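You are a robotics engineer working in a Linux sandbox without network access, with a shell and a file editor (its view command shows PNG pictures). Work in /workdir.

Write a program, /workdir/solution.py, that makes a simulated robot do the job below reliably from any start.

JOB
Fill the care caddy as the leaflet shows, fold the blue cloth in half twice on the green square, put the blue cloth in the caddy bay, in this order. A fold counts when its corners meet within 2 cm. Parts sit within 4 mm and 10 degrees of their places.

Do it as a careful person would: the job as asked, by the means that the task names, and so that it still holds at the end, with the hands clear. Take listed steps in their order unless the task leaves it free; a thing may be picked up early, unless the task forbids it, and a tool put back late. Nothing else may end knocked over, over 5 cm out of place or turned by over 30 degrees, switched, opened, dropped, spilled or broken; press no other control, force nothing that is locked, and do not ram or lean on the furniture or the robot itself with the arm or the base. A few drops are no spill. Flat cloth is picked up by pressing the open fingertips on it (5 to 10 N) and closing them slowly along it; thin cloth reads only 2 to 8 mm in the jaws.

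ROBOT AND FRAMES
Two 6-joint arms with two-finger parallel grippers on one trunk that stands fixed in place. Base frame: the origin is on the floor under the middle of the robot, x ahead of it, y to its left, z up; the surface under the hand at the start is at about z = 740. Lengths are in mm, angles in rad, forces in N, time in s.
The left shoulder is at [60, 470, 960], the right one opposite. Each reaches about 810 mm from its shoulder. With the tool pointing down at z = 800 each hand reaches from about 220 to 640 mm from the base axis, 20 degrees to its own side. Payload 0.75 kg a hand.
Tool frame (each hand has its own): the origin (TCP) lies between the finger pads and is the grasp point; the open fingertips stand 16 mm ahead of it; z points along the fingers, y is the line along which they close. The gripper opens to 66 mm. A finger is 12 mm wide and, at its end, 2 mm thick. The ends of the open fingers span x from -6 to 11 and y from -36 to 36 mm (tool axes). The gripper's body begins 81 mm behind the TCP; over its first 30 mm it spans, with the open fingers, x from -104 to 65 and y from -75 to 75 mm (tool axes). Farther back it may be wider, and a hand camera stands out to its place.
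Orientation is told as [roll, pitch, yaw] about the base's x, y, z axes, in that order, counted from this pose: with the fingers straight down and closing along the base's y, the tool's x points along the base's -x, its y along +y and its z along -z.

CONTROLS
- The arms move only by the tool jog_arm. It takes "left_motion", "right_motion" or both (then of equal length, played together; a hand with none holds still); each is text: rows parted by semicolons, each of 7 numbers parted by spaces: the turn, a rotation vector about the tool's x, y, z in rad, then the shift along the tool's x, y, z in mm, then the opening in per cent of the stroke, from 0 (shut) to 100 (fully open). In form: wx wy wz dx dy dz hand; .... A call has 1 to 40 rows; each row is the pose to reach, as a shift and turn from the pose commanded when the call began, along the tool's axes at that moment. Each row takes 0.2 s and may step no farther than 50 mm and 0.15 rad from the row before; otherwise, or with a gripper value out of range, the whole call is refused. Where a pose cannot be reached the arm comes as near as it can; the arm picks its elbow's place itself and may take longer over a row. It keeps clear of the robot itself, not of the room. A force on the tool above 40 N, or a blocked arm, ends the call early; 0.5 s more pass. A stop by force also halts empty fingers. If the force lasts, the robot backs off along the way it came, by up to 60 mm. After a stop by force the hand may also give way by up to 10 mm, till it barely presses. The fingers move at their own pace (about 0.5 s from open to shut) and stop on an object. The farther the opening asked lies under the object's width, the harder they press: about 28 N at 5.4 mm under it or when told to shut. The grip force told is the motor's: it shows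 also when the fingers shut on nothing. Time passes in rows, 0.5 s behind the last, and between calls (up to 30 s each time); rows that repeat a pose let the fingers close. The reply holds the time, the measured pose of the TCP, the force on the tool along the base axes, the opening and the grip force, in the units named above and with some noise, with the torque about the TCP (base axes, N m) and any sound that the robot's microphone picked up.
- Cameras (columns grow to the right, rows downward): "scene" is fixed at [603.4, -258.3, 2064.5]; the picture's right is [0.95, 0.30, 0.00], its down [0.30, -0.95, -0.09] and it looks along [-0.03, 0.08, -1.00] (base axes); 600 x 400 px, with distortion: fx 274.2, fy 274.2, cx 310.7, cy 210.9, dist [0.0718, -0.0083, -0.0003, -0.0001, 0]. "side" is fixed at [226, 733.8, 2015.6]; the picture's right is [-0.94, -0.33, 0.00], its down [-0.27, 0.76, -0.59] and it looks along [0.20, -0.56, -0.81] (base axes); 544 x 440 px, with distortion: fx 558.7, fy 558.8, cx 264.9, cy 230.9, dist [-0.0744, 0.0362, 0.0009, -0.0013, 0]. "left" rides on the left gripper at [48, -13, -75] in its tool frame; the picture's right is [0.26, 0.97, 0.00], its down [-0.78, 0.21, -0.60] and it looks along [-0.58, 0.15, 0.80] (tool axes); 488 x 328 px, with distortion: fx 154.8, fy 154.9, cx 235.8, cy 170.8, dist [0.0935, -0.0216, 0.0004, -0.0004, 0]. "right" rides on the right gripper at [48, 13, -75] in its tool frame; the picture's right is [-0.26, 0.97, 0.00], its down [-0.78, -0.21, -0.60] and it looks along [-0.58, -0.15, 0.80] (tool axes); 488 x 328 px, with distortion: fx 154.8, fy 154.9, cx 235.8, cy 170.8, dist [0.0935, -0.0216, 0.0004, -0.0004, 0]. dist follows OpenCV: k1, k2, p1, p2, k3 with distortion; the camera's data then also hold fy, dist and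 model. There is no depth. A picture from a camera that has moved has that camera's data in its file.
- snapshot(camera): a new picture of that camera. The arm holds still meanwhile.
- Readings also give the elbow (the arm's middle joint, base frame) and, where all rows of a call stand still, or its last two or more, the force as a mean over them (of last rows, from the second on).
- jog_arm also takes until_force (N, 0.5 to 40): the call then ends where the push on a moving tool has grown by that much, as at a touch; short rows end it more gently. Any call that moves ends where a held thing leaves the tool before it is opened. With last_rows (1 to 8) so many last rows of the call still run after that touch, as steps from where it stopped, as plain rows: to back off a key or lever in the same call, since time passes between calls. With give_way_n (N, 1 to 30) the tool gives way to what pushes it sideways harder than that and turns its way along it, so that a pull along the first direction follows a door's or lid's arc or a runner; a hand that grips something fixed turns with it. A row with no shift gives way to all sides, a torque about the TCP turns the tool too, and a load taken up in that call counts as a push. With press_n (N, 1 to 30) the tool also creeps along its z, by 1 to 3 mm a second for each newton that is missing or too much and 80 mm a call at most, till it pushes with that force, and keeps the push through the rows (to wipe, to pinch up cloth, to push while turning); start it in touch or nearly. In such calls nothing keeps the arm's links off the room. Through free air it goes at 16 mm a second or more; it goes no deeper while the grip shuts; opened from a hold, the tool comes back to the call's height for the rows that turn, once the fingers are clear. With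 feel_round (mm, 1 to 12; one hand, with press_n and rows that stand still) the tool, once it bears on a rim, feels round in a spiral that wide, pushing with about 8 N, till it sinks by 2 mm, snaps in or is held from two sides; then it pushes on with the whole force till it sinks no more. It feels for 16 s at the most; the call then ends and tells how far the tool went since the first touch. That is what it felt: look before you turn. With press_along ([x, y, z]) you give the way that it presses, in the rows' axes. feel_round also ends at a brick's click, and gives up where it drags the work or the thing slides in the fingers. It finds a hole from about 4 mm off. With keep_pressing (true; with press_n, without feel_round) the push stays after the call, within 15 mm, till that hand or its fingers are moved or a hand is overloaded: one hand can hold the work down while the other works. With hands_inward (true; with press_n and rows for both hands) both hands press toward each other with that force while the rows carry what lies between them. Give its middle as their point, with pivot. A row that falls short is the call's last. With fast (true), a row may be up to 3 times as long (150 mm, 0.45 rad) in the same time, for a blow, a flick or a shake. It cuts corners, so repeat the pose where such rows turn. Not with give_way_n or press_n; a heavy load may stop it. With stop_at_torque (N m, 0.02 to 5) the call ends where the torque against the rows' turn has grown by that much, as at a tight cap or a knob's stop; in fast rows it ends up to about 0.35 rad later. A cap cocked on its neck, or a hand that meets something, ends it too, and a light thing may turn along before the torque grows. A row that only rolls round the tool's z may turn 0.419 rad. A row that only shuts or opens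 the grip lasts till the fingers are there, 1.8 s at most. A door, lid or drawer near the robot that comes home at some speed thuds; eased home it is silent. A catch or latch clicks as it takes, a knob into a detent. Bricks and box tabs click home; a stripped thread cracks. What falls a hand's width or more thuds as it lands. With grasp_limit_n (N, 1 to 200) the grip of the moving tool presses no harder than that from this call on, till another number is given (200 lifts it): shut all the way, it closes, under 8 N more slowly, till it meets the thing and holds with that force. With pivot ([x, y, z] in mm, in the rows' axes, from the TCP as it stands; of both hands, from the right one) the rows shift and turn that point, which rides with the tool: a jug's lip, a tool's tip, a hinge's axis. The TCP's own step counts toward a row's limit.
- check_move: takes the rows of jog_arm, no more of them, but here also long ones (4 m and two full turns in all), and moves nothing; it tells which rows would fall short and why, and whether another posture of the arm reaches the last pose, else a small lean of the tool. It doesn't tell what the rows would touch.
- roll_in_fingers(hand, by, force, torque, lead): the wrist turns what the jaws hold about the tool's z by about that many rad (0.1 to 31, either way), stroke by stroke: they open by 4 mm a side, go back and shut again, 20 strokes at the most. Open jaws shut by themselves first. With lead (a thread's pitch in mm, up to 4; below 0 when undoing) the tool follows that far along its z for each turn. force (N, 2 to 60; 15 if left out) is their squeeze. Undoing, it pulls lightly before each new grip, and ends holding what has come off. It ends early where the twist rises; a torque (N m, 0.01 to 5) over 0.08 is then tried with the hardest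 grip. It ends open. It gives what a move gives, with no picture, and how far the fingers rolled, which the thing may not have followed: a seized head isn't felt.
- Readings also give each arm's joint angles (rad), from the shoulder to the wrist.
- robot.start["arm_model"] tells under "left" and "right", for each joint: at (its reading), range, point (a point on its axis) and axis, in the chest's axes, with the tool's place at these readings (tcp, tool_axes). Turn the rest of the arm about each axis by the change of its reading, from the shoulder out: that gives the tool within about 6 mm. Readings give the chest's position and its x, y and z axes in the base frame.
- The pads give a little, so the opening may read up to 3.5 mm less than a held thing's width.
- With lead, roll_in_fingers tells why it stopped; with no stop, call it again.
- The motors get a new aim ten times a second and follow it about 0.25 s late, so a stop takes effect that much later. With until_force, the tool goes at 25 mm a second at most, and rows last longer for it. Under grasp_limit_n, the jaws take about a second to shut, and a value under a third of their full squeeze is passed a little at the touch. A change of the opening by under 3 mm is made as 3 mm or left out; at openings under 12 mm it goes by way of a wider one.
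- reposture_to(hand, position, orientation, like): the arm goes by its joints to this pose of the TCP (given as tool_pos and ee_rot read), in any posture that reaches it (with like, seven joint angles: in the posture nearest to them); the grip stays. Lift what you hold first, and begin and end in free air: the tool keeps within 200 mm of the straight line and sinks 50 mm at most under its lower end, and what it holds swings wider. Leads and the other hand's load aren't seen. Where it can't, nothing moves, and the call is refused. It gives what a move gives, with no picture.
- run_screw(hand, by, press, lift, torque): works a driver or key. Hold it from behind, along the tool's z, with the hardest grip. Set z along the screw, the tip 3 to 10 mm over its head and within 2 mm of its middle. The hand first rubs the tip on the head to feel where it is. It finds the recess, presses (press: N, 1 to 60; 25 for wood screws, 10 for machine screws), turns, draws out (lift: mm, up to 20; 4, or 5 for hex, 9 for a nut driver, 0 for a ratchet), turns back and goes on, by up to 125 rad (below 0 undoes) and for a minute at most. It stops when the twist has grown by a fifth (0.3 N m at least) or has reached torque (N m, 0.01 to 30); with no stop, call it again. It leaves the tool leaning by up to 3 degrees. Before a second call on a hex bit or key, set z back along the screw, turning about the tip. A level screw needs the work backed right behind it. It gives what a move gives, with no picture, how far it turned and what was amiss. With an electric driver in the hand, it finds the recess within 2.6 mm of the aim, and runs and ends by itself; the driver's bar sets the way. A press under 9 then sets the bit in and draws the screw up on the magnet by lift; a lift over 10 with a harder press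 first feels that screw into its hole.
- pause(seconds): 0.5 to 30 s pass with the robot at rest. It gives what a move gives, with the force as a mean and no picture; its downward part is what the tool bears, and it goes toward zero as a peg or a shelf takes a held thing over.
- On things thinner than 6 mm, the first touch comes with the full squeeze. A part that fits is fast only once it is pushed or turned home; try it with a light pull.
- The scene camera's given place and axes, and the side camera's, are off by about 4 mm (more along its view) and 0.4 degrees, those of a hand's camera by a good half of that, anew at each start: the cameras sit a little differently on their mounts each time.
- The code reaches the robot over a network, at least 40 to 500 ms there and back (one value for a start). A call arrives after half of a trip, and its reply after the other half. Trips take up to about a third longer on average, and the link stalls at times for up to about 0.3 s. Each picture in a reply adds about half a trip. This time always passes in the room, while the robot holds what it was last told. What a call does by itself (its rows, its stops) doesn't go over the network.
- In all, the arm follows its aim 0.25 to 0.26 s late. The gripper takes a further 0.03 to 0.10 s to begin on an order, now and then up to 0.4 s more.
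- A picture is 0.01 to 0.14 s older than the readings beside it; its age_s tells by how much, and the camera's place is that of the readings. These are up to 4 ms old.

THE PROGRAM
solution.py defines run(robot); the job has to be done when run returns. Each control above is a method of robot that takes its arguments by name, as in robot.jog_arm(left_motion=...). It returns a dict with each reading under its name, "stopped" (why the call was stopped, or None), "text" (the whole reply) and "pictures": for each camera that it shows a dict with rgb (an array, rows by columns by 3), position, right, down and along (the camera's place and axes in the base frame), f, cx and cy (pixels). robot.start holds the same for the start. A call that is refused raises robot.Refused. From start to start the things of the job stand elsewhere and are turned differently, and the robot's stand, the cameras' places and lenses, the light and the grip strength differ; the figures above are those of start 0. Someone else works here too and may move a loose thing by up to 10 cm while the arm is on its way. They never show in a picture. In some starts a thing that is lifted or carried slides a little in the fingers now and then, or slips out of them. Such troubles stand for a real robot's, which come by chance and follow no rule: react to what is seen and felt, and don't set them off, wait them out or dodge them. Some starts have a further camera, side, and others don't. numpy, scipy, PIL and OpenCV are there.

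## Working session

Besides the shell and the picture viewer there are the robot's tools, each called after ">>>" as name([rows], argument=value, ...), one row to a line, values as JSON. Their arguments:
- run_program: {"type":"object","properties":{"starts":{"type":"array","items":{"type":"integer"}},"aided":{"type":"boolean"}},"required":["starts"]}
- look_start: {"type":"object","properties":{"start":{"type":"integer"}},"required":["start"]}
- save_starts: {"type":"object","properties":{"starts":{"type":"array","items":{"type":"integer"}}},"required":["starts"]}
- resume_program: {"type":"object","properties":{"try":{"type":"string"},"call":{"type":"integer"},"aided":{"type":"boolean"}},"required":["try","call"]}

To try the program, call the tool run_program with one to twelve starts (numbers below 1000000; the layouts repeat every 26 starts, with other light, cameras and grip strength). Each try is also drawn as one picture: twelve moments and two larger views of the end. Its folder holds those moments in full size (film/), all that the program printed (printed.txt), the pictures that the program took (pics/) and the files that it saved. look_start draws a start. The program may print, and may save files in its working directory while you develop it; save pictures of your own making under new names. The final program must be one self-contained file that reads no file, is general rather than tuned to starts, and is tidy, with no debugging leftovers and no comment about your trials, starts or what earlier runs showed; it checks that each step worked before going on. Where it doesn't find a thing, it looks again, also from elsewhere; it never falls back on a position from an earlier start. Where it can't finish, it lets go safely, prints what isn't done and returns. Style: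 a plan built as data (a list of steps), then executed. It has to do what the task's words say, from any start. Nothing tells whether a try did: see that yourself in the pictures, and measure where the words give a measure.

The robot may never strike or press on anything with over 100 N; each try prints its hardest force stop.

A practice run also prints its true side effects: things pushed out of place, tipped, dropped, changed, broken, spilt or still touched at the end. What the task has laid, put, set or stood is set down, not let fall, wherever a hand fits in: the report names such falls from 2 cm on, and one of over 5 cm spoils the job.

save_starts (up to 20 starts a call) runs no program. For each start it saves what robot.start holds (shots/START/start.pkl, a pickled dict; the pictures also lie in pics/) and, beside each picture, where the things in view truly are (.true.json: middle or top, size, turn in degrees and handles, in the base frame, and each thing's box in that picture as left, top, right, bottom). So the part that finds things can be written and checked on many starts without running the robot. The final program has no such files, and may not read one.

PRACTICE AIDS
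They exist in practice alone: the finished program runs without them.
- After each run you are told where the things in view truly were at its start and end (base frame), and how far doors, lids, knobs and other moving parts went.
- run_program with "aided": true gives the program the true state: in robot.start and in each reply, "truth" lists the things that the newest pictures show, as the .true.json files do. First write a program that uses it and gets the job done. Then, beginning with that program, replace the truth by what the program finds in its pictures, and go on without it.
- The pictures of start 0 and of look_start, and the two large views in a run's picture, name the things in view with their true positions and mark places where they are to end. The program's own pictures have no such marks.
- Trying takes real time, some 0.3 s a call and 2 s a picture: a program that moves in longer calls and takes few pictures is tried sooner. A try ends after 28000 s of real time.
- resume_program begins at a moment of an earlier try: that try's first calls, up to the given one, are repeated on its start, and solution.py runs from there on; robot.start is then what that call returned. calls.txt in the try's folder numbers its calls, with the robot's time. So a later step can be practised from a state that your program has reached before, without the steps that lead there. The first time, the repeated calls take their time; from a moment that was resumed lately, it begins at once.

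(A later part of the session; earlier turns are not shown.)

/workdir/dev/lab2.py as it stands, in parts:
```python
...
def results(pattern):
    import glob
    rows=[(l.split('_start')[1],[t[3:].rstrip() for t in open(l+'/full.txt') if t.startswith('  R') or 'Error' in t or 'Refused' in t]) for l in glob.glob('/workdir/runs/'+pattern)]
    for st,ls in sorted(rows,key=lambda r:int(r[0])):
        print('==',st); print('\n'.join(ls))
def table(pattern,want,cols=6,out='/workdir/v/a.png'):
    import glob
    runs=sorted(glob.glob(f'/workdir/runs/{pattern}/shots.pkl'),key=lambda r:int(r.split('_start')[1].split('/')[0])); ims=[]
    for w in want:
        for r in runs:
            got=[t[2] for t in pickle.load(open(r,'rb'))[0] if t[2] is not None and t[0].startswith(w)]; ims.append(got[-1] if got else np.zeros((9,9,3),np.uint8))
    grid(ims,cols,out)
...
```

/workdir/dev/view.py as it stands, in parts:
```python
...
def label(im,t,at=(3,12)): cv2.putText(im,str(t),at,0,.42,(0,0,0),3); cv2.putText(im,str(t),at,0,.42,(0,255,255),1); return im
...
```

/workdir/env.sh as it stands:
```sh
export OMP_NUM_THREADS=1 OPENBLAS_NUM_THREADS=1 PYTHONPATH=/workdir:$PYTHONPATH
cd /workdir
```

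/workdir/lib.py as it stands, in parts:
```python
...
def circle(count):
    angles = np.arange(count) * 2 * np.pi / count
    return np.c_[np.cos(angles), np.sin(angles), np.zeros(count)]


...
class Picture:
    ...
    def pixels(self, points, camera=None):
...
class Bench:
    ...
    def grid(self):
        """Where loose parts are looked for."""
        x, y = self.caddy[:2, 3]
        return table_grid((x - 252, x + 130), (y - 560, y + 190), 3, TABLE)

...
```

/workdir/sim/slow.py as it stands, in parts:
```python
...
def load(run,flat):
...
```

>>> run_program(starts=[1,5,7,8,18,24,27,31,33,34,44,50], aided=true)

```text
start 1: the program ran to its end; ended at 303 s after 117 calls; force stops 0; side effects: none; picture: runs/096_start1/film.png
truly, at the start (base frame, mm): grease tub middle [318.0, 280.0, 764.0], turned 23.0 degrees; oil bottle middle [314.0, 113.0, 785.0], turned -151.0 degrees; red nozzle brush middle [277.0, -146.0, 793.0], turned -61.0 degrees; yellow nozzle brush middle [325.0, -76.0, 793.0], turned -124.0 degrees; purple nozzle brush middle [327.0, 33.0, 793.0], turned -76.0 degrees; grease tub lid middle [275.0, 195.0, 746.0], turned 81.0 degrees; oil bottle cap middle [294.0, -17.0, 749.0], turned 88.0 degrees; blue cloth middle [452.0, -188.0, 741.0], its own corners [[265.0, -106.0, 741.0], [363.0, -365.0, 741.0], [630.0, -271.0, 741.0], [529.0, -8.0, 743.0]], 100% lying open; green square top [527.0, -515.0, 740.0], turned 90.0 degrees; caddy bay top [462.0, 100.0, 744.0], turned 90.0 degrees; care caddy middle [462.0, 155.0, 750.0], turned -90.0 degrees
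truly, at the end (base frame, mm): grease tub middle [318.0, 280.0, 764.0], turned 23.0 degrees; oil bottle middle [314.0, 113.0, 785.0], turned -151.0 degrees; red nozzle brush middle [277.0, -146.0, 793.0], turned -61.0 degrees; yellow nozzle brush middle [325.0, -76.0, 793.0], turned -124.0 degrees; purple nozzle brush middle [327.0, 33.0, 793.0], turned -76.0 degrees; grease tub lid middle [275.0, 195.0, 746.0], turned 81.0 degrees; oil bottle cap middle [294.0, -17.0, 749.0], turned 88.0 degrees; blue cloth middle [394.0, -436.0, 747.0], its own corners [[335.0, -505.0, 754.0], [343.0, -495.0, 741.0], [351.0, -502.0, 743.0], [333.0, -502.0, 753.0]], 27% lying open; green square top [527.0, -515.0, 740.0], turned 90.0 degrees; caddy bay top [462.0, 100.0, 744.0], turned 90.0 degrees; seal tin middle [422.0, 717.0, 750.0], turned -78.0 degrees; care caddy middle [462.0, 155.0, 750.0], turned -90.0 degrees; fuse carton middle [512.0, 713.0, 750.0], turned -96.0 degrees; white spares box right front ear middle [430.0, 820.0, 741.0], turned to -0.0 degrees (shut 90.0, open 0.0)
truly, parts that move: white spares box right front ear turns from 90 (shut) to 0 (open) degrees: -0 at the start, -0 to -0 on the way, -0 at the end

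start 5: the program ran to its end; ended at 288 s after 121 calls; force stops 0; side effects: none; picture: runs/096_start5/film.png
truly, at the start (base frame, mm): grease tub middle [310.0, 216.0, 764.0], turned 100.0 degrees; oil bottle middle [394.0, -87.0, 785.0], turned 147.0 degrees; red nozzle brush middle [308.0, -87.0, 793.0], turned -75.0 degrees; yellow nozzle brush middle [391.0, -194.0, 793.0], turned -64.0 degrees; purple nozzle brush middle [361.0, 33.0, 793.0], turned -57.0 degrees; grease tub lid middle [294.0, 75.0, 746.0], turned 90.0 degrees; oil bottle cap middle [338.0, -228.0, 749.0], turned 133.0 degrees; blue cloth middle [576.0, -182.0, 741.0], its own corners [[425.0, -46.0, 751.0], [438.0, -324.0, 741.0], [720.0, -314.0, 741.0], [704.0, -33.0, 743.0]], 100% lying open; green square top [577.0, -565.0, 740.0], turned 90.0 degrees; caddy bay top [512.0, 50.0, 744.0], turned 90.0 degrees; care caddy middle [512.0, 105.0, 750.0], turned -90.0 degrees
truly, at the end (base frame, mm): grease tub middle [310.0, 216.0, 764.0], turned 100.0 degrees; oil bottle middle [394.0, -87.0, 785.0], turned 147.0 degrees; red nozzle brush middle [308.0, -87.0, 793.0], turned -75.0 degrees; yellow nozzle brush middle [391.0, -194.0, 793.0], turned -64.0 degrees; purple nozzle brush middle [361.0, 33.0, 793.0], turned -57.0 degrees; grease tub lid middle [294.0, 75.0, 746.0], turned 90.0 degrees; oil bottle cap middle [338.0, -228.0, 749.0], turned 133.0 degrees; blue cloth middle [410.0, -433.0, 745.0], its own corners [[335.0, -486.0, 752.0], [344.0, -485.0, 741.0], [348.0, -487.0, 742.0], [339.0, -489.0, 752.0]], 28% lying open; green square top [577.0, -565.0, 740.0], turned 90.0 degrees; caddy bay top [512.0, 50.0, 744.0], turned 90.0 degrees; seal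 tin middle [472.0, 667.0, 750.0], turned -78.0 degrees; fuse carton middle [562.0, 663.0, 750.0], turned -96.0 degrees; white spares box right front ear middle [480.0, 770.0, 741.0], turned to -0.0 degrees (shut 90.0, open 0.0); care caddy middle [512.0, 105.0, 750.0], turned -90.0 degrees; filter cartridge middle [652.0, 668.0, 750.0], turned -90.0 degrees
truly, parts that move: white spares box right front ear turns from 90 (shut) to 0 (open) degrees: -0 at the start, -0 to -0 on the way, -0 at the end

start 7: the program ran to its end; ended at 344 s after 148 calls; force stops 0; side effects: none; picture: runs/096_start7/film.png
truly, at the start (base frame, mm): grease tub middle [356.0, 228.0, 764.0], turned 39.0 degrees; oil bottle middle [407.0, 60.0, 785.0], turned 23.0 degrees; red nozzle brush middle [392.0, -102.0, 793.0], turned -92.0 degrees; yellow nozzle brush middle [427.0, -226.0, 793.0], turned -94.0 degrees; purple nozzle brush middle [388.0, -36.0, 793.0], turned -79.0 degrees; grease tub lid middle [385.0, 130.0, 746.0], turned -162.0 degrees; oil bottle cap middle [409.0, -152.0, 749.0], turned 113.0 degrees; blue cloth middle [618.0, -195.0, 741.0], its own corners [[468.0, -53.0, 741.0], [476.0, -334.0, 741.0], [759.0, -332.0, 741.0], [752.0, -51.0, 743.0]], 100% lying open; green square top [627.0, -565.0, 740.0], turned 90.0 degrees; caddy bay top [562.0, 50.0, 744.0], turned 90.0 degrees; care caddy middle [562.0, 105.0, 750.0], turned -90.0 degrees
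truly, at the end (base frame, mm): grease tub middle [356.0, 228.0, 764.0], turned 39.0 degrees; oil bottle middle [407.0, 60.0, 785.0], turned 23.0 degrees; red nozzle brush middle [392.0, -102.0, 793.0], turned -92.0 degrees; yellow nozzle brush middle [427.0, -226.0, 793.0], turned -94.0 degrees; purple nozzle brush middle [388.0, -36.0, 793.0], turned -79.0 degrees; grease tub lid middle [385.0, 130.0, 746.0], turned -162.0 degrees; oil bottle cap middle [409.0, -152.0, 749.0], turned 113.0 degrees; blue cloth middle [416.0, -450.0, 745.0], its own corners [[360.0, -515.0, 748.0], [365.0, -504.0, 741.0], [354.0, -508.0, 742.0], [350.0, -515.0, 753.0]], 30% lying open; green square top [627.0, -565.0, 740.0], turned 90.0 degrees; caddy bay top [562.0, 50.0, 744.0], turned 90.0 degrees; seal tin middle [522.0, 667.0, 750.0], turned -78.0 degrees; fuse carton middle [612.0, 663.0, 750.0], turned -96.0 degrees
truly, parts that move: white spares box right front ear turns from 90 (shut) to 0 (open) degrees: -0 at the start, -0 to -0 on the way, -0 at the end

start 8: the program ran to its end; ended at 371 s after 144 calls; force stops 0; side effects: none; picture: runs/096_start8/film.png
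truly, at the start (base frame, mm): grease tub middle [379.0, 282.0, 764.0], turned 115.0 degrees; oil bottle middle [372.0, -158.0, 785.0], turned 141.0 degrees; red nozzle brush middle [346.0, 0.0, 793.0], turned -84.0 degrees; yellow nozzle brush middle [412.0, -78.0, 793.0], turned -108.0 degrees; purple nozzle brush middle [459.0, -55.0, 793.0], turned -61.0 degrees; grease tub lid middle [375.0, 120.0, 746.0], turned 73.0 degrees; oil bottle cap middle [383.0, 200.0, 749.0], turned 123.0 degrees; blue cloth middle [621.0, -150.0, 741.0], its own corners [[481.0, 2.0, 741.0], [470.0, -280.0, 741.0], [753.0, -295.0, 741.0], [764.0, -15.0, 743.0]], 100% lying open; green square top [627.0, -515.0, 740.0], turned 90.0 degrees; caddy bay top [562.0, 100.0, 744.0], turned 90.0 degrees; care caddy middle [562.0, 155.0, 750.0], turned -90.0 degrees
truly, at the end (base frame, mm): grease tub middle [379.0, 282.0, 764.0], turned 115.0 degrees; oil bottle middle [372.0, -158.0, 785.0], turned 141.0 degrees; red nozzle brush middle [346.0, 0.0, 793.0], turned -84.0 degrees; yellow nozzle brush middle [412.0, -78.0, 793.0], turned -108.0 degrees; purple nozzle brush middle [459.0, -55.0, 793.0], turned -61.0 degrees; grease tub lid middle [375.0, 120.0, 746.0], turned 73.0 degrees; oil bottle cap middle [383.0, 200.0, 749.0], turned 123.0 degrees; blue cloth middle [428.0, -439.0, 747.0], its own corners [[344.0, -323.0, 741.0], [414.0, -579.0, 742.0], [437.0, -553.0, 753.0], [352.0, -347.0, 743.0]], 46% lying open; green square top [627.0, -515.0, 740.0], turned 90.0 degrees; caddy bay top [562.0, 100.0, 744.0], turned 90.0 degrees; seal tin middle [522.0, 718.0, 750.0], turned -78.0 degrees; care caddy middle [562.0, 155.0, 750.0], turned -90.0 degrees; fuse carton middle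 [612.0, 713.0, 750.0], turned -96.0 degrees

start 18: the program ran to its end; ended at 352 s after 134 calls; force stops 0; side effects: none; picture: runs/096_start18/film.png
truly, at the start (base frame, mm): grease tub middle [316.0, 222.0, 764.0], turned -99.0 degrees; oil bottle middle [379.0, -41.0, 785.0], turned 152.0 degrees; red nozzle brush middle [286.0, -123.0, 793.0], turned -121.0 degrees; yellow nozzle brush middle [343.0, -230.0, 793.0], turned -63.0 degrees; purple nozzle brush middle [282.0, -62.0, 793.0], turned -103.0 degrees; grease tub lid middle [363.0, 36.0, 746.0], turned 99.0 degrees; oil bottle cap middle [374.0, 186.0, 749.0], turned 131.0 degrees; blue cloth middle [495.0, -223.0, 741.0], its own corners [[364.0, -64.0, 741.0], [336.0, -344.0, 741.0], [618.0, -376.0, 741.0], [645.0, -97.0, 743.0]], 100% lying open; green square top [577.0, -565.0, 740.0], turned 90.0 degrees; caddy bay top [512.0, 50.0, 744.0], turned 90.0 degrees; care caddy middle [512.0, 105.0, 750.0], turned -90.0 degrees
truly, at the end (base frame, mm): grease tub middle [316.0, 222.0, 764.0], turned -99.0 degrees; oil bottle middle [379.0, -41.0, 785.0], turned 152.0 degrees; red nozzle brush middle [286.0, -123.0, 793.0], turned -121.0 degrees; yellow nozzle brush middle [343.0, -230.0, 793.0], turned -63.0 degrees; purple nozzle brush middle [282.0, -62.0, 793.0], turned -103.0 degrees; grease tub lid middle [363.0, 36.0, 746.0], turned 99.0 degrees; oil bottle cap middle [374.0, 186.0, 749.0], turned 131.0 degrees; blue cloth middle [416.0, -428.0, 748.0], its own corners [[312.0, -413.0, 741.0], [410.0, -511.0, 741.0], [411.0, -537.0, 741.0], [417.0, -507.0, 764.0]], 36% lying open; green square top [577.0, -565.0, 740.0], turned 90.0 degrees; caddy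 bay top [512.0, 50.0, 744.0], turned 90.0 degrees; seal tin middle [472.0, 667.0, 750.0], turned -78.0 degrees; fuse carton middle [562.0, 663.0, 750.0], turned -96.0 degrees; white spares box right front ear middle [480.0, 770.0, 741.0], turned to -0.0 degrees (shut 90.0, open 0.0); filter cartridge middle [652.0, 668.0, 750.0], turned -90.0 degrees; care caddy middle [512.0, 105.0, 750.0], turned -90.0 degrees
truly, parts that move: white spares box right front ear turns from 90 (shut) to 0 (open) degrees: -0 at the start, -0 to -0 on the way, -0 at the end

start 24: the program ran to its end; ended at 266 s after 108 calls; force stops 0; side effects: none; picture: runs/096_start24/film.png
truly, at the start (base frame, mm): grease tub middle [373.0, 199.0, 764.0], turned 75.0 degrees; oil bottle middle [365.0, 24.0, 785.0], turned -178.0 degrees; red nozzle brush middle [331.0, -69.0, 793.0], turned -57.0 degrees; yellow nozzle brush middle [345.0, -159.0, 793.0], turned -97.0 degrees; purple nozzle brush middle [284.0, -88.0, 793.0], turned -58.0 degrees; grease tub lid middle [318.0, 100.0, 746.0], turned 104.0 degrees; oil bottle cap middle [329.0, -208.0, 749.0], turned 140.0 degrees; blue cloth middle [506.0, -219.0, 741.0], its own corners [[357.0, -76.0, 741.0], [363.0, -357.0, 741.0], [646.0, -356.0, 741.0], [641.0, -76.0, 743.0]], 100% lying open; green square top [577.0, -565.0, 740.0], turned 90.0 degrees; caddy bay top [512.0, 50.0, 744.0], turned 90.0 degrees; care caddy middle [512.0, 105.0, 750.0], turned -90.0 degrees; caddy leaflet middle [747.0, 32.0, 873.0], turned -91.0 degrees
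truly, at the end (base frame, mm): grease tub middle [373.0, 199.0, 764.0], turned 75.0 degrees; oil bottle middle [365.0, 24.0, 785.0], turned -178.0 degrees; red nozzle brush middle [331.0, -69.0, 793.0], turned -57.0 degrees; yellow nozzle brush middle [345.0, -159.0, 793.0], turned -97.0 degrees; purple nozzle brush middle [284.0, -88.0, 793.0], turned -58.0 degrees; grease tub lid middle [318.0, 100.0, 746.0], turned 104.0 degrees; oil bottle cap middle [329.0, -205.0, 749.0], turned 97.0 degrees; blue cloth middle [380.0, -448.0, 743.0], its own corners [[335.0, -294.0, 741.0], [315.0, -573.0, 741.0], [310.0, -579.0, 741.0], [304.0, -321.0, 741.0]], 57% lying open; green square top [577.0, -565.0, 740.0], turned 90.0 degrees; caddy bay top [512.0, 50.0, 744.0], turned 90.0 degrees; seal tin middle [472.0, 667.0, 750.0], turned -78.0 degrees; fuse carton middle [562.0, 663.0, 750.0], turned -96.0 degrees; care caddy middle [512.0, 105.0, 750.0], turned -90.0 degrees
truly, parts that move: white spares box right front ear turns from 90 (shut) to 0 (open) degrees: -0 at the start, -0 to -0 on the way, -0 at the end

start 27: the program ran to its end; ended at 338 s after 131 calls; force stops 0; side effects: none; picture: runs/096_start27/film.png
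truly, at the start (base frame, mm): grease tub middle [318.0, 280.0, 764.0], turned 23.0 degrees; oil bottle middle [314.0, 113.0, 785.0], turned -151.0 degrees; red nozzle brush middle [277.0, -146.0, 793.0], turned -61.0 degrees; yellow nozzle brush middle [325.0, -76.0, 793.0], turned -124.0 degrees; purple nozzle brush middle [327.0, 33.0, 793.0], turned -76.0 degrees; grease tub lid middle [275.0, 195.0, 746.0], turned 81.0 degrees; oil bottle cap middle [294.0, -17.0, 749.0], turned 88.0 degrees; blue cloth middle [452.0, -188.0, 741.0], its own corners [[265.0, -106.0, 741.0], [363.0, -365.0, 741.0], [630.0, -271.0, 741.0], [529.0, -8.0, 743.0]], 100% lying open; green square top [527.0, -515.0, 740.0], turned 90.0 degrees; caddy bay top [462.0, 100.0, 744.0], turned 90.0 degrees; care caddy middle [462.0, 155.0, 750.0], turned -90.0 degrees
truly, at the end (base frame, mm): grease tub middle [318.0, 280.0, 764.0], turned 23.0 degrees; oil bottle middle [314.0, 113.0, 785.0], turned -151.0 degrees; red nozzle brush middle [277.0, -146.0, 793.0], turned -61.0 degrees; yellow nozzle brush middle [325.0, -76.0, 793.0], turned -124.0 degrees; purple nozzle brush middle [327.0, 33.0, 793.0], turned -76.0 degrees; grease tub lid middle [275.0, 195.0, 746.0], turned 81.0 degrees; oil bottle cap middle [294.0, -17.0, 749.0], turned 88.0 degrees; blue cloth middle [397.0, -430.0, 745.0], its own corners [[341.0, -490.0, 747.0], [345.0, -490.0, 741.0], [330.0, -494.0, 741.0], [332.0, -486.0, 757.0]], 30% lying open; green square top [527.0, -515.0, 740.0], turned 90.0 degrees; caddy bay top [462.0, 100.0, 744.0], turned 90.0 degrees; care caddy middle [462.0, 155.0, 750.0], turned -90.0 degrees; fuse carton middle [512.0, 713.0, 750.0], turned -96.0 degrees; filter cartridge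 middle [602.0, 718.0, 750.0], turned -90.0 degrees
truly, parts that move: white spares box right front ear turns from 90 (shut) to 0 (open) degrees: -0 at the start, -0 to -0 on the way, -0 at the end

start 31: the program ran to its end; ended at 326 s after 137 calls; force stops 0; side effects: none; picture: runs/096_start31/film.png
truly, at the start (base frame, mm): grease tub middle [310.0, 216.0, 764.0], turned 100.0 degrees; oil bottle middle [394.0, -87.0, 785.0], turned 147.0 degrees; red nozzle brush middle [308.0, -87.0, 793.0], turned -75.0 degrees; yellow nozzle brush middle [391.0, -194.0, 793.0], turned -64.0 degrees; purple nozzle brush middle [361.0, 33.0, 793.0], turned -57.0 degrees; grease tub lid middle [294.0, 75.0, 746.0], turned 90.0 degrees; oil bottle cap middle [338.0, -228.0, 749.0], turned 133.0 degrees; blue cloth middle [576.0, -182.0, 741.0], its own corners [[425.0, -46.0, 751.0], [438.0, -324.0, 741.0], [720.0, -314.0, 741.0], [704.0, -33.0, 743.0]], 100% lying open; green square top [577.0, -565.0, 740.0], turned 90.0 degrees; caddy bay top [512.0, 50.0, 744.0], turned 90.0 degrees; care caddy middle [512.0, 105.0, 750.0], turned -90.0 degrees
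truly, at the end (base frame, mm): grease tub middle [310.0, 216.0, 764.0], turned 100.0 degrees; oil bottle middle [394.0, -87.0, 785.0], turned 147.0 degrees; red nozzle brush middle [308.0, -87.0, 793.0], turned -75.0 degrees; yellow nozzle brush middle [391.0, -194.0, 793.0], turned -64.0 degrees; purple nozzle brush middle [361.0, 33.0, 793.0], turned -57.0 degrees; grease tub lid middle [294.0, 75.0, 746.0], turned 90.0 degrees; oil bottle cap middle [338.0, -228.0, 749.0], turned 133.0 degrees; blue cloth middle [421.0, -419.0, 745.0], its own corners [[368.0, -484.0, 748.0], [372.0, -473.0, 741.0], [355.0, -475.0, 741.0], [354.0, -478.0, 754.0]], 30% lying open; green square top [577.0, -565.0, 740.0], turned 90.0 degrees; caddy bay top [512.0, 50.0, 744.0], turned 90.0 degrees; seal tin middle [472.0, 667.0, 750.0], turned -78.0 degrees; fuse carton middle [562.0, 663.0, 750.0], turned -96.0 degrees; care caddy middle [512.0, 105.0, 750.0], turned -90.0 degrees
truly, parts that move: white spares box right front ear turns from 90 (shut) to 0 (open) degrees: -0 at the start, -0 to -0 on the way, -0 at the end

start 33: the program ran to its end; ended at 322 s after 119 calls; force stops 0; side effects: none; picture: runs/096_start33/film.png
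truly, at the start (base frame, mm): grease tub middle [356.0, 228.0, 764.0], turned 39.0 degrees; oil bottle middle [407.0, 61.0, 785.0], turned 23.0 degrees; red nozzle brush middle [393.0, -102.0, 793.0], turned -92.0 degrees; yellow nozzle brush middle [428.0, -225.0, 793.0], turned -94.0 degrees; purple nozzle brush middle [388.0, -36.0, 793.0], turned -79.0 degrees; grease tub lid middle [385.0, 130.0, 746.0], turned -162.0 degrees; oil bottle cap middle [409.0, -152.0, 749.0], turned 113.0 degrees; blue cloth middle [618.0, -195.0, 741.0], its own corners [[468.0, -53.0, 741.0], [476.0, -334.0, 741.0], [759.0, -331.0, 741.0], [752.0, -50.0, 743.0]], 100% lying open; green square top [627.0, -565.0, 740.0], turned 90.0 degrees; caddy bay top [562.0, 50.0, 744.0], turned 90.0 degrees; care caddy middle [562.0, 105.0, 750.0], turned -90.0 degrees
truly, at the end (base frame, mm): grease tub middle [356.0, 228.0, 764.0], turned 39.0 degrees; oil bottle middle [407.0, 61.0, 785.0], turned 23.0 degrees; red nozzle brush middle [393.0, -102.0, 793.0], turned -92.0 degrees; yellow nozzle brush middle [428.0, -225.0, 793.0], turned -94.0 degrees; purple nozzle brush middle [388.0, -36.0, 793.0], turned -79.0 degrees; grease tub lid middle [385.0, 130.0, 746.0], turned -162.0 degrees; oil bottle cap middle [409.0, -152.0, 749.0], turned 113.0 degrees; blue cloth middle [447.0, -456.0, 745.0], its own corners [[407.0, -527.0, 747.0], [402.0, -523.0, 741.0], [391.0, -526.0, 741.0], [392.0, -523.0, 756.0]], 29% lying open; green square top [627.0, -565.0, 740.0], turned 90.0 degrees; caddy bay top [562.0, 50.0, 744.0], turned 90.0 degrees; seal tin middle [522.0, 668.0, 750.0], turned -78.0 degrees; fuse carton middle [612.0, 663.0, 750.0], turned -96.0 degrees; white spares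 box right front ear middle [529.0, 771.0, 741.0], turned to -0.0 degrees (shut 90.0, open 0.0)
truly, parts that move: white spares box right front ear turns from 90 (shut) to 0 (open) degrees: -0 at the start, -0 to -0 on the way, -0 at the end

start 34: the program ran to its end; ended at 340 s after 127 calls; force stops 0; side effects: none; picture: runs/096_start34/film.png
truly, at the start (base frame, mm): grease tub middle [379.0, 282.0, 764.0], turned 115.0 degrees; oil bottle middle [372.0, -158.0, 785.0], turned 141.0 degrees; red nozzle brush middle [346.0, 0.0, 793.0], turned -84.0 degrees; yellow nozzle brush middle [412.0, -78.0, 793.0], turned -108.0 degrees; purple nozzle brush middle [459.0, -55.0, 793.0], turned -61.0 degrees; grease tub lid middle [375.0, 120.0, 746.0], turned 73.0 degrees; oil bottle cap middle [383.0, 200.0, 749.0], turned 123.0 degrees; blue cloth middle [621.0, -150.0, 741.0], its own corners [[481.0, 1.0, 741.0], [470.0, -280.0, 741.0], [753.0, -296.0, 741.0], [764.0, -15.0, 743.0]], 100% lying open; green square top [627.0, -515.0, 740.0], turned 90.0 degrees; caddy bay top [562.0, 100.0, 744.0], turned 90.0 degrees; care caddy middle [562.0, 155.0, 750.0], turned -90.0 degrees
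truly, at the end (base frame, mm): grease tub middle [379.0, 282.0, 764.0], turned 115.0 degrees; oil bottle middle [372.0, -158.0, 785.0], turned 141.0 degrees; red nozzle brush middle [346.0, 0.0, 793.0], turned -84.0 degrees; yellow nozzle brush middle [412.0, -78.0, 793.0], turned -108.0 degrees; purple nozzle brush middle [459.0, -55.0, 793.0], turned -61.0 degrees; grease tub lid middle [375.0, 120.0, 746.0], turned 73.0 degrees; oil bottle cap middle [383.0, 200.0, 749.0], turned 123.0 degrees; blue cloth middle [421.0, -426.0, 746.0], its own corners [[366.0, -486.0, 748.0], [365.0, -484.0, 741.0], [352.0, -484.0, 741.0], [367.0, -485.0, 761.0]], 28% lying open; green square top [627.0, -515.0, 740.0], turned 90.0 degrees; caddy bay top [562.0, 100.0, 744.0], turned 90.0 degrees; seal tin middle [522.0, 717.0, 750.0], turned -78.0 degrees; care caddy middle [562.0, 155.0, 750.0], turned -90.0 degrees; fuse carton middle [612.0, 713.0, 750.0], turned -96.0 degrees
truly, parts that move: white spares box right front ear turns from 90 (shut) to 0 (open) degrees: -0 at the start, -0 to -0 on the way, -0 at the end

start 44: the program ran to its end; ended at 321 s after 124 calls; force stops 0; side effects: none; picture: runs/096_start44/film.png
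truly, at the start (base frame, mm): grease tub middle [316.0, 222.0, 764.0], turned -99.0 degrees; oil bottle middle [379.0, -41.0, 785.0], turned 152.0 degrees; red nozzle brush middle [286.0, -123.0, 793.0], turned -121.0 degrees; yellow nozzle brush middle [343.0, -230.0, 793.0], turned -63.0 degrees; purple nozzle brush middle [282.0, -62.0, 793.0], turned -103.0 degrees; grease tub lid middle [363.0, 36.0, 746.0], turned 99.0 degrees; oil bottle cap middle [374.0, 186.0, 749.0], turned 131.0 degrees; blue cloth middle [495.0, -223.0, 741.0], its own corners [[364.0, -64.0, 741.0], [336.0, -344.0, 741.0], [618.0, -376.0, 741.0], [645.0, -97.0, 743.0]], 100% lying open; green square top [577.0, -565.0, 740.0], turned 90.0 degrees; caddy bay top [512.0, 50.0, 744.0], turned 90.0 degrees; care caddy middle [512.0, 105.0, 750.0], turned -90.0 degrees
truly, at the end (base frame, mm): grease tub middle [316.0, 222.0, 764.0], turned -99.0 degrees; oil bottle middle [379.0, -41.0, 785.0], turned 152.0 degrees; red nozzle brush middle [286.0, -123.0, 793.0], turned -121.0 degrees; yellow nozzle brush middle [343.0, -230.0, 793.0], turned -63.0 degrees; purple nozzle brush middle [282.0, -62.0, 793.0], turned -103.0 degrees; grease tub lid middle [363.0, 36.0, 746.0], turned 99.0 degrees; oil bottle cap middle [374.0, 186.0, 749.0], turned 131.0 degrees; blue cloth middle [368.0, -501.0, 746.0], its own corners [[305.0, -554.0, 750.0], [316.0, -580.0, 741.0], [318.0, -575.0, 743.0], [319.0, -561.0, 761.0]], 28% lying open; green square top [577.0, -565.0, 740.0], turned 90.0 degrees; caddy bay top [512.0, 50.0, 744.0], turned 90.0 degrees; seal tin middle [472.0, 667.0, 750.0], turned -78.0 degrees; fuse carton middle [562.0, 663.0, 750.0], turned -96.0 degrees; care caddy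 middle [512.0, 105.0, 750.0], turned -90.0 degrees; filter cartridge middle [652.0, 668.0, 750.0], turned -90.0 degrees
truly, parts that move: white spares box right front ear turns from 90 (shut) to 0 (open) degrees: -0 at the start, -0 to -0 on the way, -0 at the end

start 50: the program ran to its end; ended at 296 s after 108 calls; force stops 0; side effects: none; picture: runs/096_start50/film.png
truly, at the start (base frame, mm): grease tub middle [373.0, 199.0, 764.0], turned 75.0 degrees; oil bottle middle [365.0, 24.0, 785.0], turned -178.0 degrees; red nozzle brush middle [331.0, -69.0, 793.0], turned -57.0 degrees; yellow nozzle brush middle [345.0, -159.0, 793.0], turned -97.0 degrees; purple nozzle brush middle [284.0, -88.0, 793.0], turned -58.0 degrees; grease tub lid middle [318.0, 100.0, 746.0], turned 104.0 degrees; oil bottle cap middle [329.0, -208.0, 749.0], turned 140.0 degrees; blue cloth middle [506.0, -219.0, 741.0], its own corners [[357.0, -76.0, 741.0], [363.0, -357.0, 741.0], [646.0, -356.0, 741.0], [641.0, -76.0, 743.0]], 100% lying open; green square top [577.0, -565.0, 740.0], turned 90.0 degrees; caddy bay top [512.0, 50.0, 744.0], turned 90.0 degrees; care caddy middle [512.0, 105.0, 750.0], turned -90.0 degrees
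truly, at the end (base frame, mm): grease tub middle [373.0, 199.0, 764.0], turned 75.0 degrees; oil bottle middle [365.0, 24.0, 785.0], turned -178.0 degrees; red nozzle brush middle [331.0, -69.0, 793.0], turned -57.0 degrees; yellow nozzle brush middle [345.0, -159.0, 793.0], turned -97.0 degrees; purple nozzle brush middle [284.0, -88.0, 793.0], turned -58.0 degrees; grease tub lid middle [318.0, 100.0, 746.0], turned 104.0 degrees; oil bottle cap middle [329.0, -211.0, 749.0], turned -82.0 degrees; blue cloth middle [386.0, -402.0, 746.0], its own corners [[320.0, -460.0, 749.0], [330.0, -467.0, 741.0], [329.0, -469.0, 743.0], [330.0, -465.0, 757.0]], 27% lying open; green square top [577.0, -565.0, 740.0], turned 90.0 degrees; caddy bay top [512.0, 50.0, 744.0], turned 90.0 degrees; seal tin middle [472.0, 668.0, 750.0], turned -78.0 degrees; care caddy middle [512.0, 105.0, 750.0], turned -90.0 degrees
truly, parts that move: white spares box right front ear turns from 90 (shut) to 0 (open) degrees: -0 at the start, -0 to -0 on the way, -0 at the end
```

```bash
cd /workdir; . ./env.sh; python -c "
from dev.lab2 import *
results('096_*'); table('096_*',['before','drag'])"
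```

```text
== 1
 one A [2, 13] B [-7, 12] top 20 crease [140, 142, 144, 144, 140, 140, 140] drift [3, 16] -0
 fixB pull w2.1 A [2, 11] B [8, -6] top 18 crease [140, 138, 140, 142, 142, 142, 138] drift [2, 14] 0
   w 2.4 in hand [[-1, -3, 3], [4, 2, 10]] slack 30
 two spread 15/20 z [15, 13, 2, 1] top 54 open 0.27 ADBC [[-1,-12,15],[-6,-9,13],[-4,3,2],[4,-3,1]] drift [7, -2]
   corner at 93, w 5.6 slack 16 spread 17/20 z [13, 13, 2, 1] top 34 open 0.26
   w 3.1 spread 17/20 z [13, 13, 3, 1] top 46 open 0.25
 drag P0 spread 15/20 z [15, 13, 2, 1] top 54 open 0.27 -> spread 18/21 z [13, 14, 3, 1] top 32 open 0.27 mid [-45, 8] yaw 3
== 5
 one A [9, 10] B [-17, 16] top 20 crease [140, 144, 144, 140, 134, 132, 132] drift [6, 18] -2
 fixB pull w1.9 A [7, 8] B [5, -3] top 18 crease [140, 144, 144, 144, 142, 144, 138] drift [0, 8] -2
   w 2.9 in hand [[-1, -2, 14], [-3, -3, 7]] slack 24
 two spread 10/14 z [11, 7, 2, 1] top 24 open 0.28 ADBC [[-4,-8,11],[1,-5,7],[-1,2,2],[1,-2,1]] drift [5, -3]
   corner at 101, w 6.1 slack 9 spread 11/14 z [10, 7, 2, 1] top 37 open 0.27
   w 3.6 spread 13/16 z [12, 11, 2, 1] top 33 open 0.27
 drag P1 spread 10/14 z [11, 7, 2, 1] top 24 open 0.28 -> spread 13/16 z [12, 12, 2, 1] top 31 open 0.28 mid [-54, 12] yaw -8
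== 7
 one A [-13, 15] B [-29, 10] top 21 crease [126, 126, 126, 128, 130, 124, 122] drift [10, 24] -9
 fixB pull w2.2 A [-19, 19] B [-2, -10] top 17 crease [126, 128, 128, 128, 130, 134, 140] drift [6, 19] -8
 fixA pull w2.2 A [-12, 13] B [-7, -6] top 20 crease [128, 128, 128, 128, 130, 132, 136] drift [6, 40] -12
 fixA pull w2.2 A [-9, 9] B [-11, -3] top 20 crease [130, 128, 126, 126, 130, 128, 132] drift [9, 56] -14
   slid {'A': array([-9,  8]), 'B': array([-11,  -2])}
   w 2.5 in hand [[-2, -4, 15], [8, 5, 15]] slack 30
 two spread 19/22 z [13, 5, 2, 1] top 24 open 0.3 ADBC [[-7,-11,13],[-10,-2,5],[-1,-5,2],[1,5,1]] drift [6, -5]
   corner at 104, w 7.8 slack 16 spread 19/22 z [13, 5, 2, 1] top 28 open 0.27
   w 6.9 spread 19/22 z [13, 8, 2, 1] top 34 open 0.28
 drag P2 spread 19/22 z [13, 5, 2, 1] top 24 open 0.3 -> spread 19/22 z [13, 8, 2, 1] top 30 open 0.3 mid [-63, 14] yaw 4
== 8
 one A [5, 59] B [29, 22] top 42 crease [126, 132, 142, 146, 156, 160, 158] drift [-3, 22] -4
 fixA pull w1.9 A [27, 18] B [27, 23] top 37 crease [144, 144, 142, 142, 146, 152, 152] drift [-10, 29] -1
 fixB lift w3.7 A [22, 24] B [24, 14] top 35 crease [88, 144, 140, 140, 140, 148, 148] drift [-26, 11] -9
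 fixB lift w3.2 A [20, 25] B [15, -5] top 33 crease [0, 140, 138, 132, 130, 134, 134] drift [-36, 11] -17
   slid {'A': array([18, 29]), 'B': array([32,  9])}
   w 8.1 in hand [[-6, -13, 8], [5, 0, 0]] slack 30
 two spread 265/265 z [3, 1, 12, 4] top 26 open 0.54 ADBC [[234,9,3],[261,5,1],[3,16,12],[-3,-16,4]] drift [-1, 0]
   corner at 82, w 8.7 slack 24 spread 273/273 z [3, 1, 14, 3] top 25 open 0.52
   w 2.0 spread 264/264 z [3, 1, 11, 3] top 40 open 0.42
 drag P0 spread 265/265 z [3, 1, 12, 4] top 26 open 0.54 -> spread 265/265 z [3, 1, 13, 2] top 43 open 0.46 mid [-6, 19] yaw -29
== 18
 one A [10, 11] B [-30, 1] top 35 crease [88, 98, 110, 122, 128, 124, 120] drift [4, 17] -3
 fixB big w2.0 A [-4, 20] B [-14, -10] top 33 crease [88, 98, 110, 122, 128, 124, 124] drift [2, 15] -4
 fixB push w2.2 A [-5, 21] B [-16, -7] top 33 crease [88, 98, 110, 124, 128, 124, 124] drift [8, 10] 2
 fixB push w2.0 A [-14, 27] B [-10, -24] top 33 crease [86, 96, 108, 120, 126, 122, 126] drift [10, 8] 2
   w 2.0 in hand [[-7, -23, 1], [5, 5, 12]] slack 21
 two spread 181/181 z [23, 1, 1, 1] top 51 open 0.37 ADBC [[16,4,23],[168,-27,1],[-12,-5,1],[12,5,1]] drift [0, -1]
   corner at 87, w 2.8 slack 3 spread 182/182 z [24, 1, 1, 1] top 46 open 0.34
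   w 2.0 spread 159/159 z [24, 1, 1, 1] top 43 open 0.33
 drag P1 spread 181/181 z [23, 1, 1, 1] top 51 open 0.37 -> spread 159/159 z [24, 1, 1, 1] top 40 open 0.36 mid [-61, -19] yaw 19
== 24
 one A [-25, 8] B [-35, -2] top 19 crease [126, 124, 124, 122, 122, 124, 120] drift [10, 27] -5
 fixB push w1.9 A [-33, 16] B [3, -4] top 22 crease [126, 122, 120, 120, 122, 124, 120] drift [11, 22] -3
 fixA pull w2.1 A [-7, 1] B [-32, 13] top 18 crease [134, 130, 130, 132, 128, 126, 120] drift [10, 32] -5
 fixB pull w1.9 A [-29, 29] B [-5, -6] top 19 crease [126, 126, 130, 132, 132, 128, 134] drift [10, 29] -4
== 27
 one A [-4, 5] B [-23, 1] top 19 crease [130, 128, 126, 128, 130, 126, 126] drift [6, 9] -0
 fixB big w2.5 A [-16, 23] B [-1, -10] top 17 crease [124, 126, 126, 128, 130, 132, 138] drift [6, 6] 1
 fixA pull w2.5 A [1, 11] B [-12, 1] top 20 crease [138, 132, 130, 130, 130, 128, 130] drift [4, 24] -1
   w 2.3 in hand [[-1, -5, 10], [3, 0, 13]] slack 26
 two spread 14/21 z [18, 8, 1, 1] top 34 open 0.3 ADBC [[6,-4,18],[1,4,8],[-1,-7,1],[1,7,1]] drift [-2, -2]
   corner at 102, w 6.8 slack 13 spread 15/20 z [16, 7, 1, 1] top 36 open 0.26
   w 4.1 spread 16/21 z [17, 7, 1, 1] top 43 open 0.27
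 drag P0 spread 14/21 z [18, 8, 1, 1] top 34 open 0.3 -> spread 16/21 z [17, 7, 1, 1] top 34 open 0.3 mid [-51, 9] yaw 4
== 31
 one A [-17, 8] B [-30, 4] top 16 crease [124, 124, 124, 128, 128, 124, 122] drift [10, 22] -6
 fixB push w2.0 A [-18, 10] B [-19, 7] top 17 crease [124, 124, 126, 130, 132, 126, 124] drift [17, 8] 1
 fixB push w2.4 A [-21, 11] B [-3, -8] top 19 crease [122, 124, 124, 126, 130, 124, 126] drift [20, 4] 3
 fixA pull w1.9 A [-13, 8] B [-15, -3] top 18 crease [128, 124, 126, 128, 130, 124, 124] drift [17, 21] 0
   w 2.0 in hand [[-6, -6, 5], [6, 7, 2]] slack 24
 two spread 21/23 z [14, 7, 1, 1] top 30 open 0.3 ADBC [[-4,-10,14],[-11,10,7],[0,-8,1],[0,8,1]] drift [2, -4]
   corner at 101, w 5.4 slack 6 spread 21/23 z [14, 7, 1, 1] top 35 open 0.28
   w 4.9 spread 19/23 z [14, 8, 1, 1] top 35 open 0.29
 drag P1 spread 21/23 z [14, 7, 1, 1] top 30 open 0.3 -> spread 19/23 z [14, 8, 1, 1] top 33 open 0.3 mid [-58, 14] yaw 3
== 33
 one A [-3, 5] B [-21, 5] top 20 crease [136, 130, 128, 128, 130, 128, 128] drift [8, 12] -3
 fixB push w2.0 A [-6, 9] B [-9, 0] top 20 crease [136, 130, 130, 130, 130, 128, 130] drift [8, -1] 1
   w 2.4 in hand [[-1, -3, 5], [8, 7, 3]] slack 30
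 two spread 18/20 z [16, 7, 1, 1] top 37 open 0.27 ADBC [[3,-4,16],[-7,11,7],[0,-6,1],[0,6,1]] drift [1, -3]
   corner at 102, w 3.7 slack 18 spread 18/19 z [16, 7, 1, 1] top 39 open 0.26
   w 3.7 spread 17/19 z [16, 7, 1, 1] top 41 open 0.26
 drag P2 spread 18/20 z [16, 7, 1, 1] top 37 open 0.27 -> spread 16/18 z [16, 7, 1, 1] top 36 open 0.29 mid [-54, -1] yaw 13
== 34
 one A [0, 5] B [-22, 10] top 19 crease [140, 136, 134, 132, 132, 128, 126] drift [1, 6] -2
 fixB pull w2.4 A [-16, 21] B [-4, -10] top 18 crease [128, 128, 128, 128, 130, 132, 138] drift [0, 0] -2
 fixA pull w2.4 A [4, 10] B [-11, -1] top 21 crease [140, 136, 134, 132, 130, 130, 132] drift [-5, 20] -4
   w 3.6 in hand [[0, 0, 3], [5, 3, 13]] slack 24
 two spread 15/25 z [21, 8, 1, 1] top 33 open 0.29 ADBC [[-2,8,21],[-4,8,8],[1,-7,1],[-1,7,1]] drift [0, -11]
   corner at 104, w 4.4 slack 13 spread 16/25 z [21, 8, 1, 1] top 36 open 0.26
   w 4.1 spread 15/25 z [21, 8, 1, 1] top 40 open 0.26
 drag P0 spread 15/25 z [21, 8, 1, 1] top 33 open 0.29 -> spread 15/25 z [21, 8, 1, 1] top 33 open 0.28 mid [-61, 9] yaw 3
== 44
 one A [15, 11] B [3, 8] top 17 crease [140, 144, 144, 146, 146, 142, 138] drift [0, 24] -2
 fixA pull w2.2 A [15, -1] B [2, 6] top 17 crease [136, 136, 140, 142, 142, 140, 138] drift [-8, 30] 2
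 fixA pull w2.0 A [10, -2] B [4, 5] top 17 crease [132, 136, 138, 140, 142, 138, 138] drift [-16, 32] 7
   w 3.6 in hand [[2, 2, 0], [-4, -3, 0]] slack 19
 two spread 19/25 z [22, 14, 3, 1] top 52 open 0.27 ADBC [[11,1,22],[16,-8,14],[2,1,3],[-2,-1,1]] drift [-8, 0]
   corner at 97, w 0.0 slack -1 spread 27/28 z [22, 10, 3, 1] top 34 open 0.27
   w 0.0 spread 28/30 z [21, 10, 3, 1] top 29 open 0.28
 drag P1 spread 19/25 z [22, 14, 3, 1] top 52 open 0.27 -> spread 28/30 z [21, 10, 3, 1] top 29 open 0.28 mid [-142, -49] yaw 3
== 50
 one A [6, 17] B [-2, -1] top 19 crease [138, 138, 138, 136, 134, 136, 132] drift [3, 22] -0
 fixA pull w1.9 A [9, 6] B [-1, -2] top 19 crease [134, 134, 136, 132, 132, 136, 132] drift [-2, 36] -0
   w 2.8 in hand [[5, 3, 7], [2, -1, 14]] slack 18
 two spread 5/16 z [17, 8, 3, 1] top 52 open 0.27 ADBC [[3,1,17],[4,-2,8],[-1,0,3],[1,0,1]] drift [-2, 0]
   corner at 92, w 7.4 slack 5 spread 5/16 z [16, 7, 3, 1] top 41 open 0.25
   w 5.9 spread 6/15 z [16, 7, 3, 1] top 50 open 0.25
 drag P2 spread 5/16 z [17, 8, 3, 1] top 52 open 0.27 -> spread 13/16 z [17, 9, 3, 1] top 38 open 0.27 mid [-43, 10] yaw -0
```

View /workdir/v/a.png

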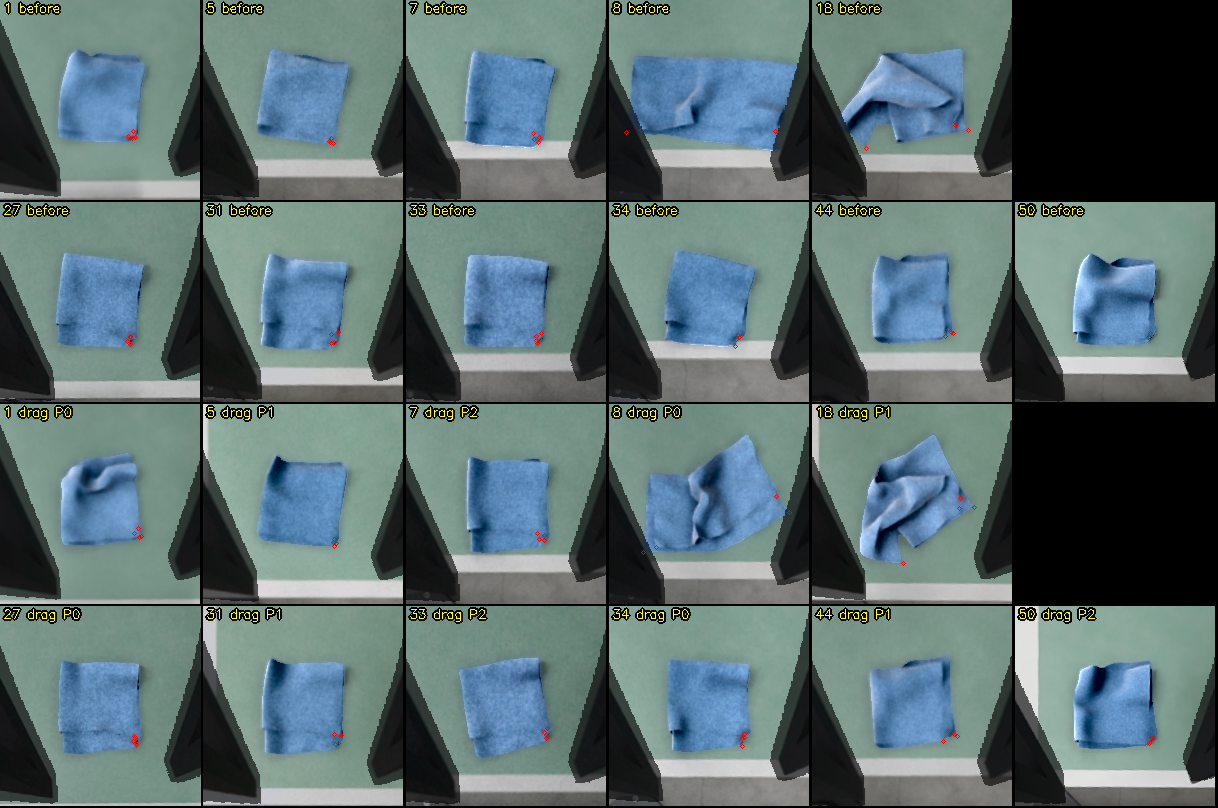

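```bash
cd /workdir; . ./env.sh; cat > /tmp/v1.py <<'EOF'
from dev.lab2 import *
import glob
ims=[]
for st in (1,5,7,24,33,44):
    shots=pickle.load(open(f'runs/096_start{st}/shots.pkl','rb'))[0]
    for t in [t for t in shots if t[0].startswith('peek')][:2]:
        im=enh(bgr(t[1]))
        for k,q in enumerate(t[3]): cv2.circle(im,tuple(ri(t[1].pixels(q))),2,(0,0,255),1)
        ims.append(label(im[:230,60:430].copy(),f'{st} {t[0]}'))
grid(ims,4)
EOF
python /tmp/v1.py
```

```text
(no output)
```

View /workdir/v/a.png

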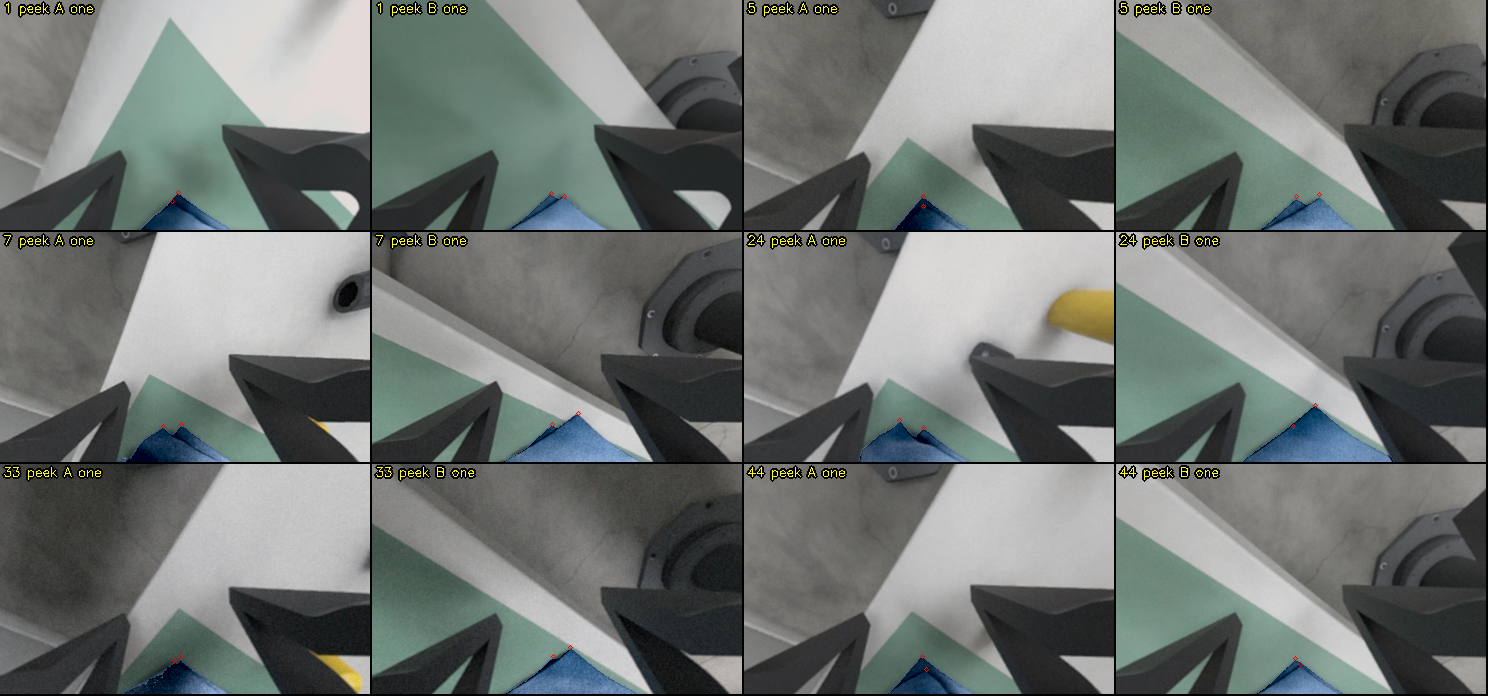

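```bash
cd /workdir; . ./env.sh; cat > /tmp/v1.py <<'EOF'
from dev.lab2 import *
import glob
ims=[]
for st in (1,5,7,24,33,44,8,18):
    shots=pickle.load(open(f'runs/096_start{st}/shots.pkl','rb'))[0]
    for t in [t for t in shots if t[0].startswith('peek')][:2]:
        im=cv2.resize(enh(bgr(t[1]))[170:300,130:360],None,fx=1.6,fy=1.6,interpolation=cv2.INTER_CUBIC)
        for k,q in enumerate(t[3]): cv2.circle(im,tuple(ri((t[1].pixels(q)-[130,170]+.5)*1.6-.5)),2,(0,0,255) if q[2]<742 else (0,255,255),1)
        ims.append(label(im[::-1,::-1].copy(),f'{st} {t[0]}'))
grid(ims,4)
EOF
python /tmp/v1.py
```

```text
(no output)
```

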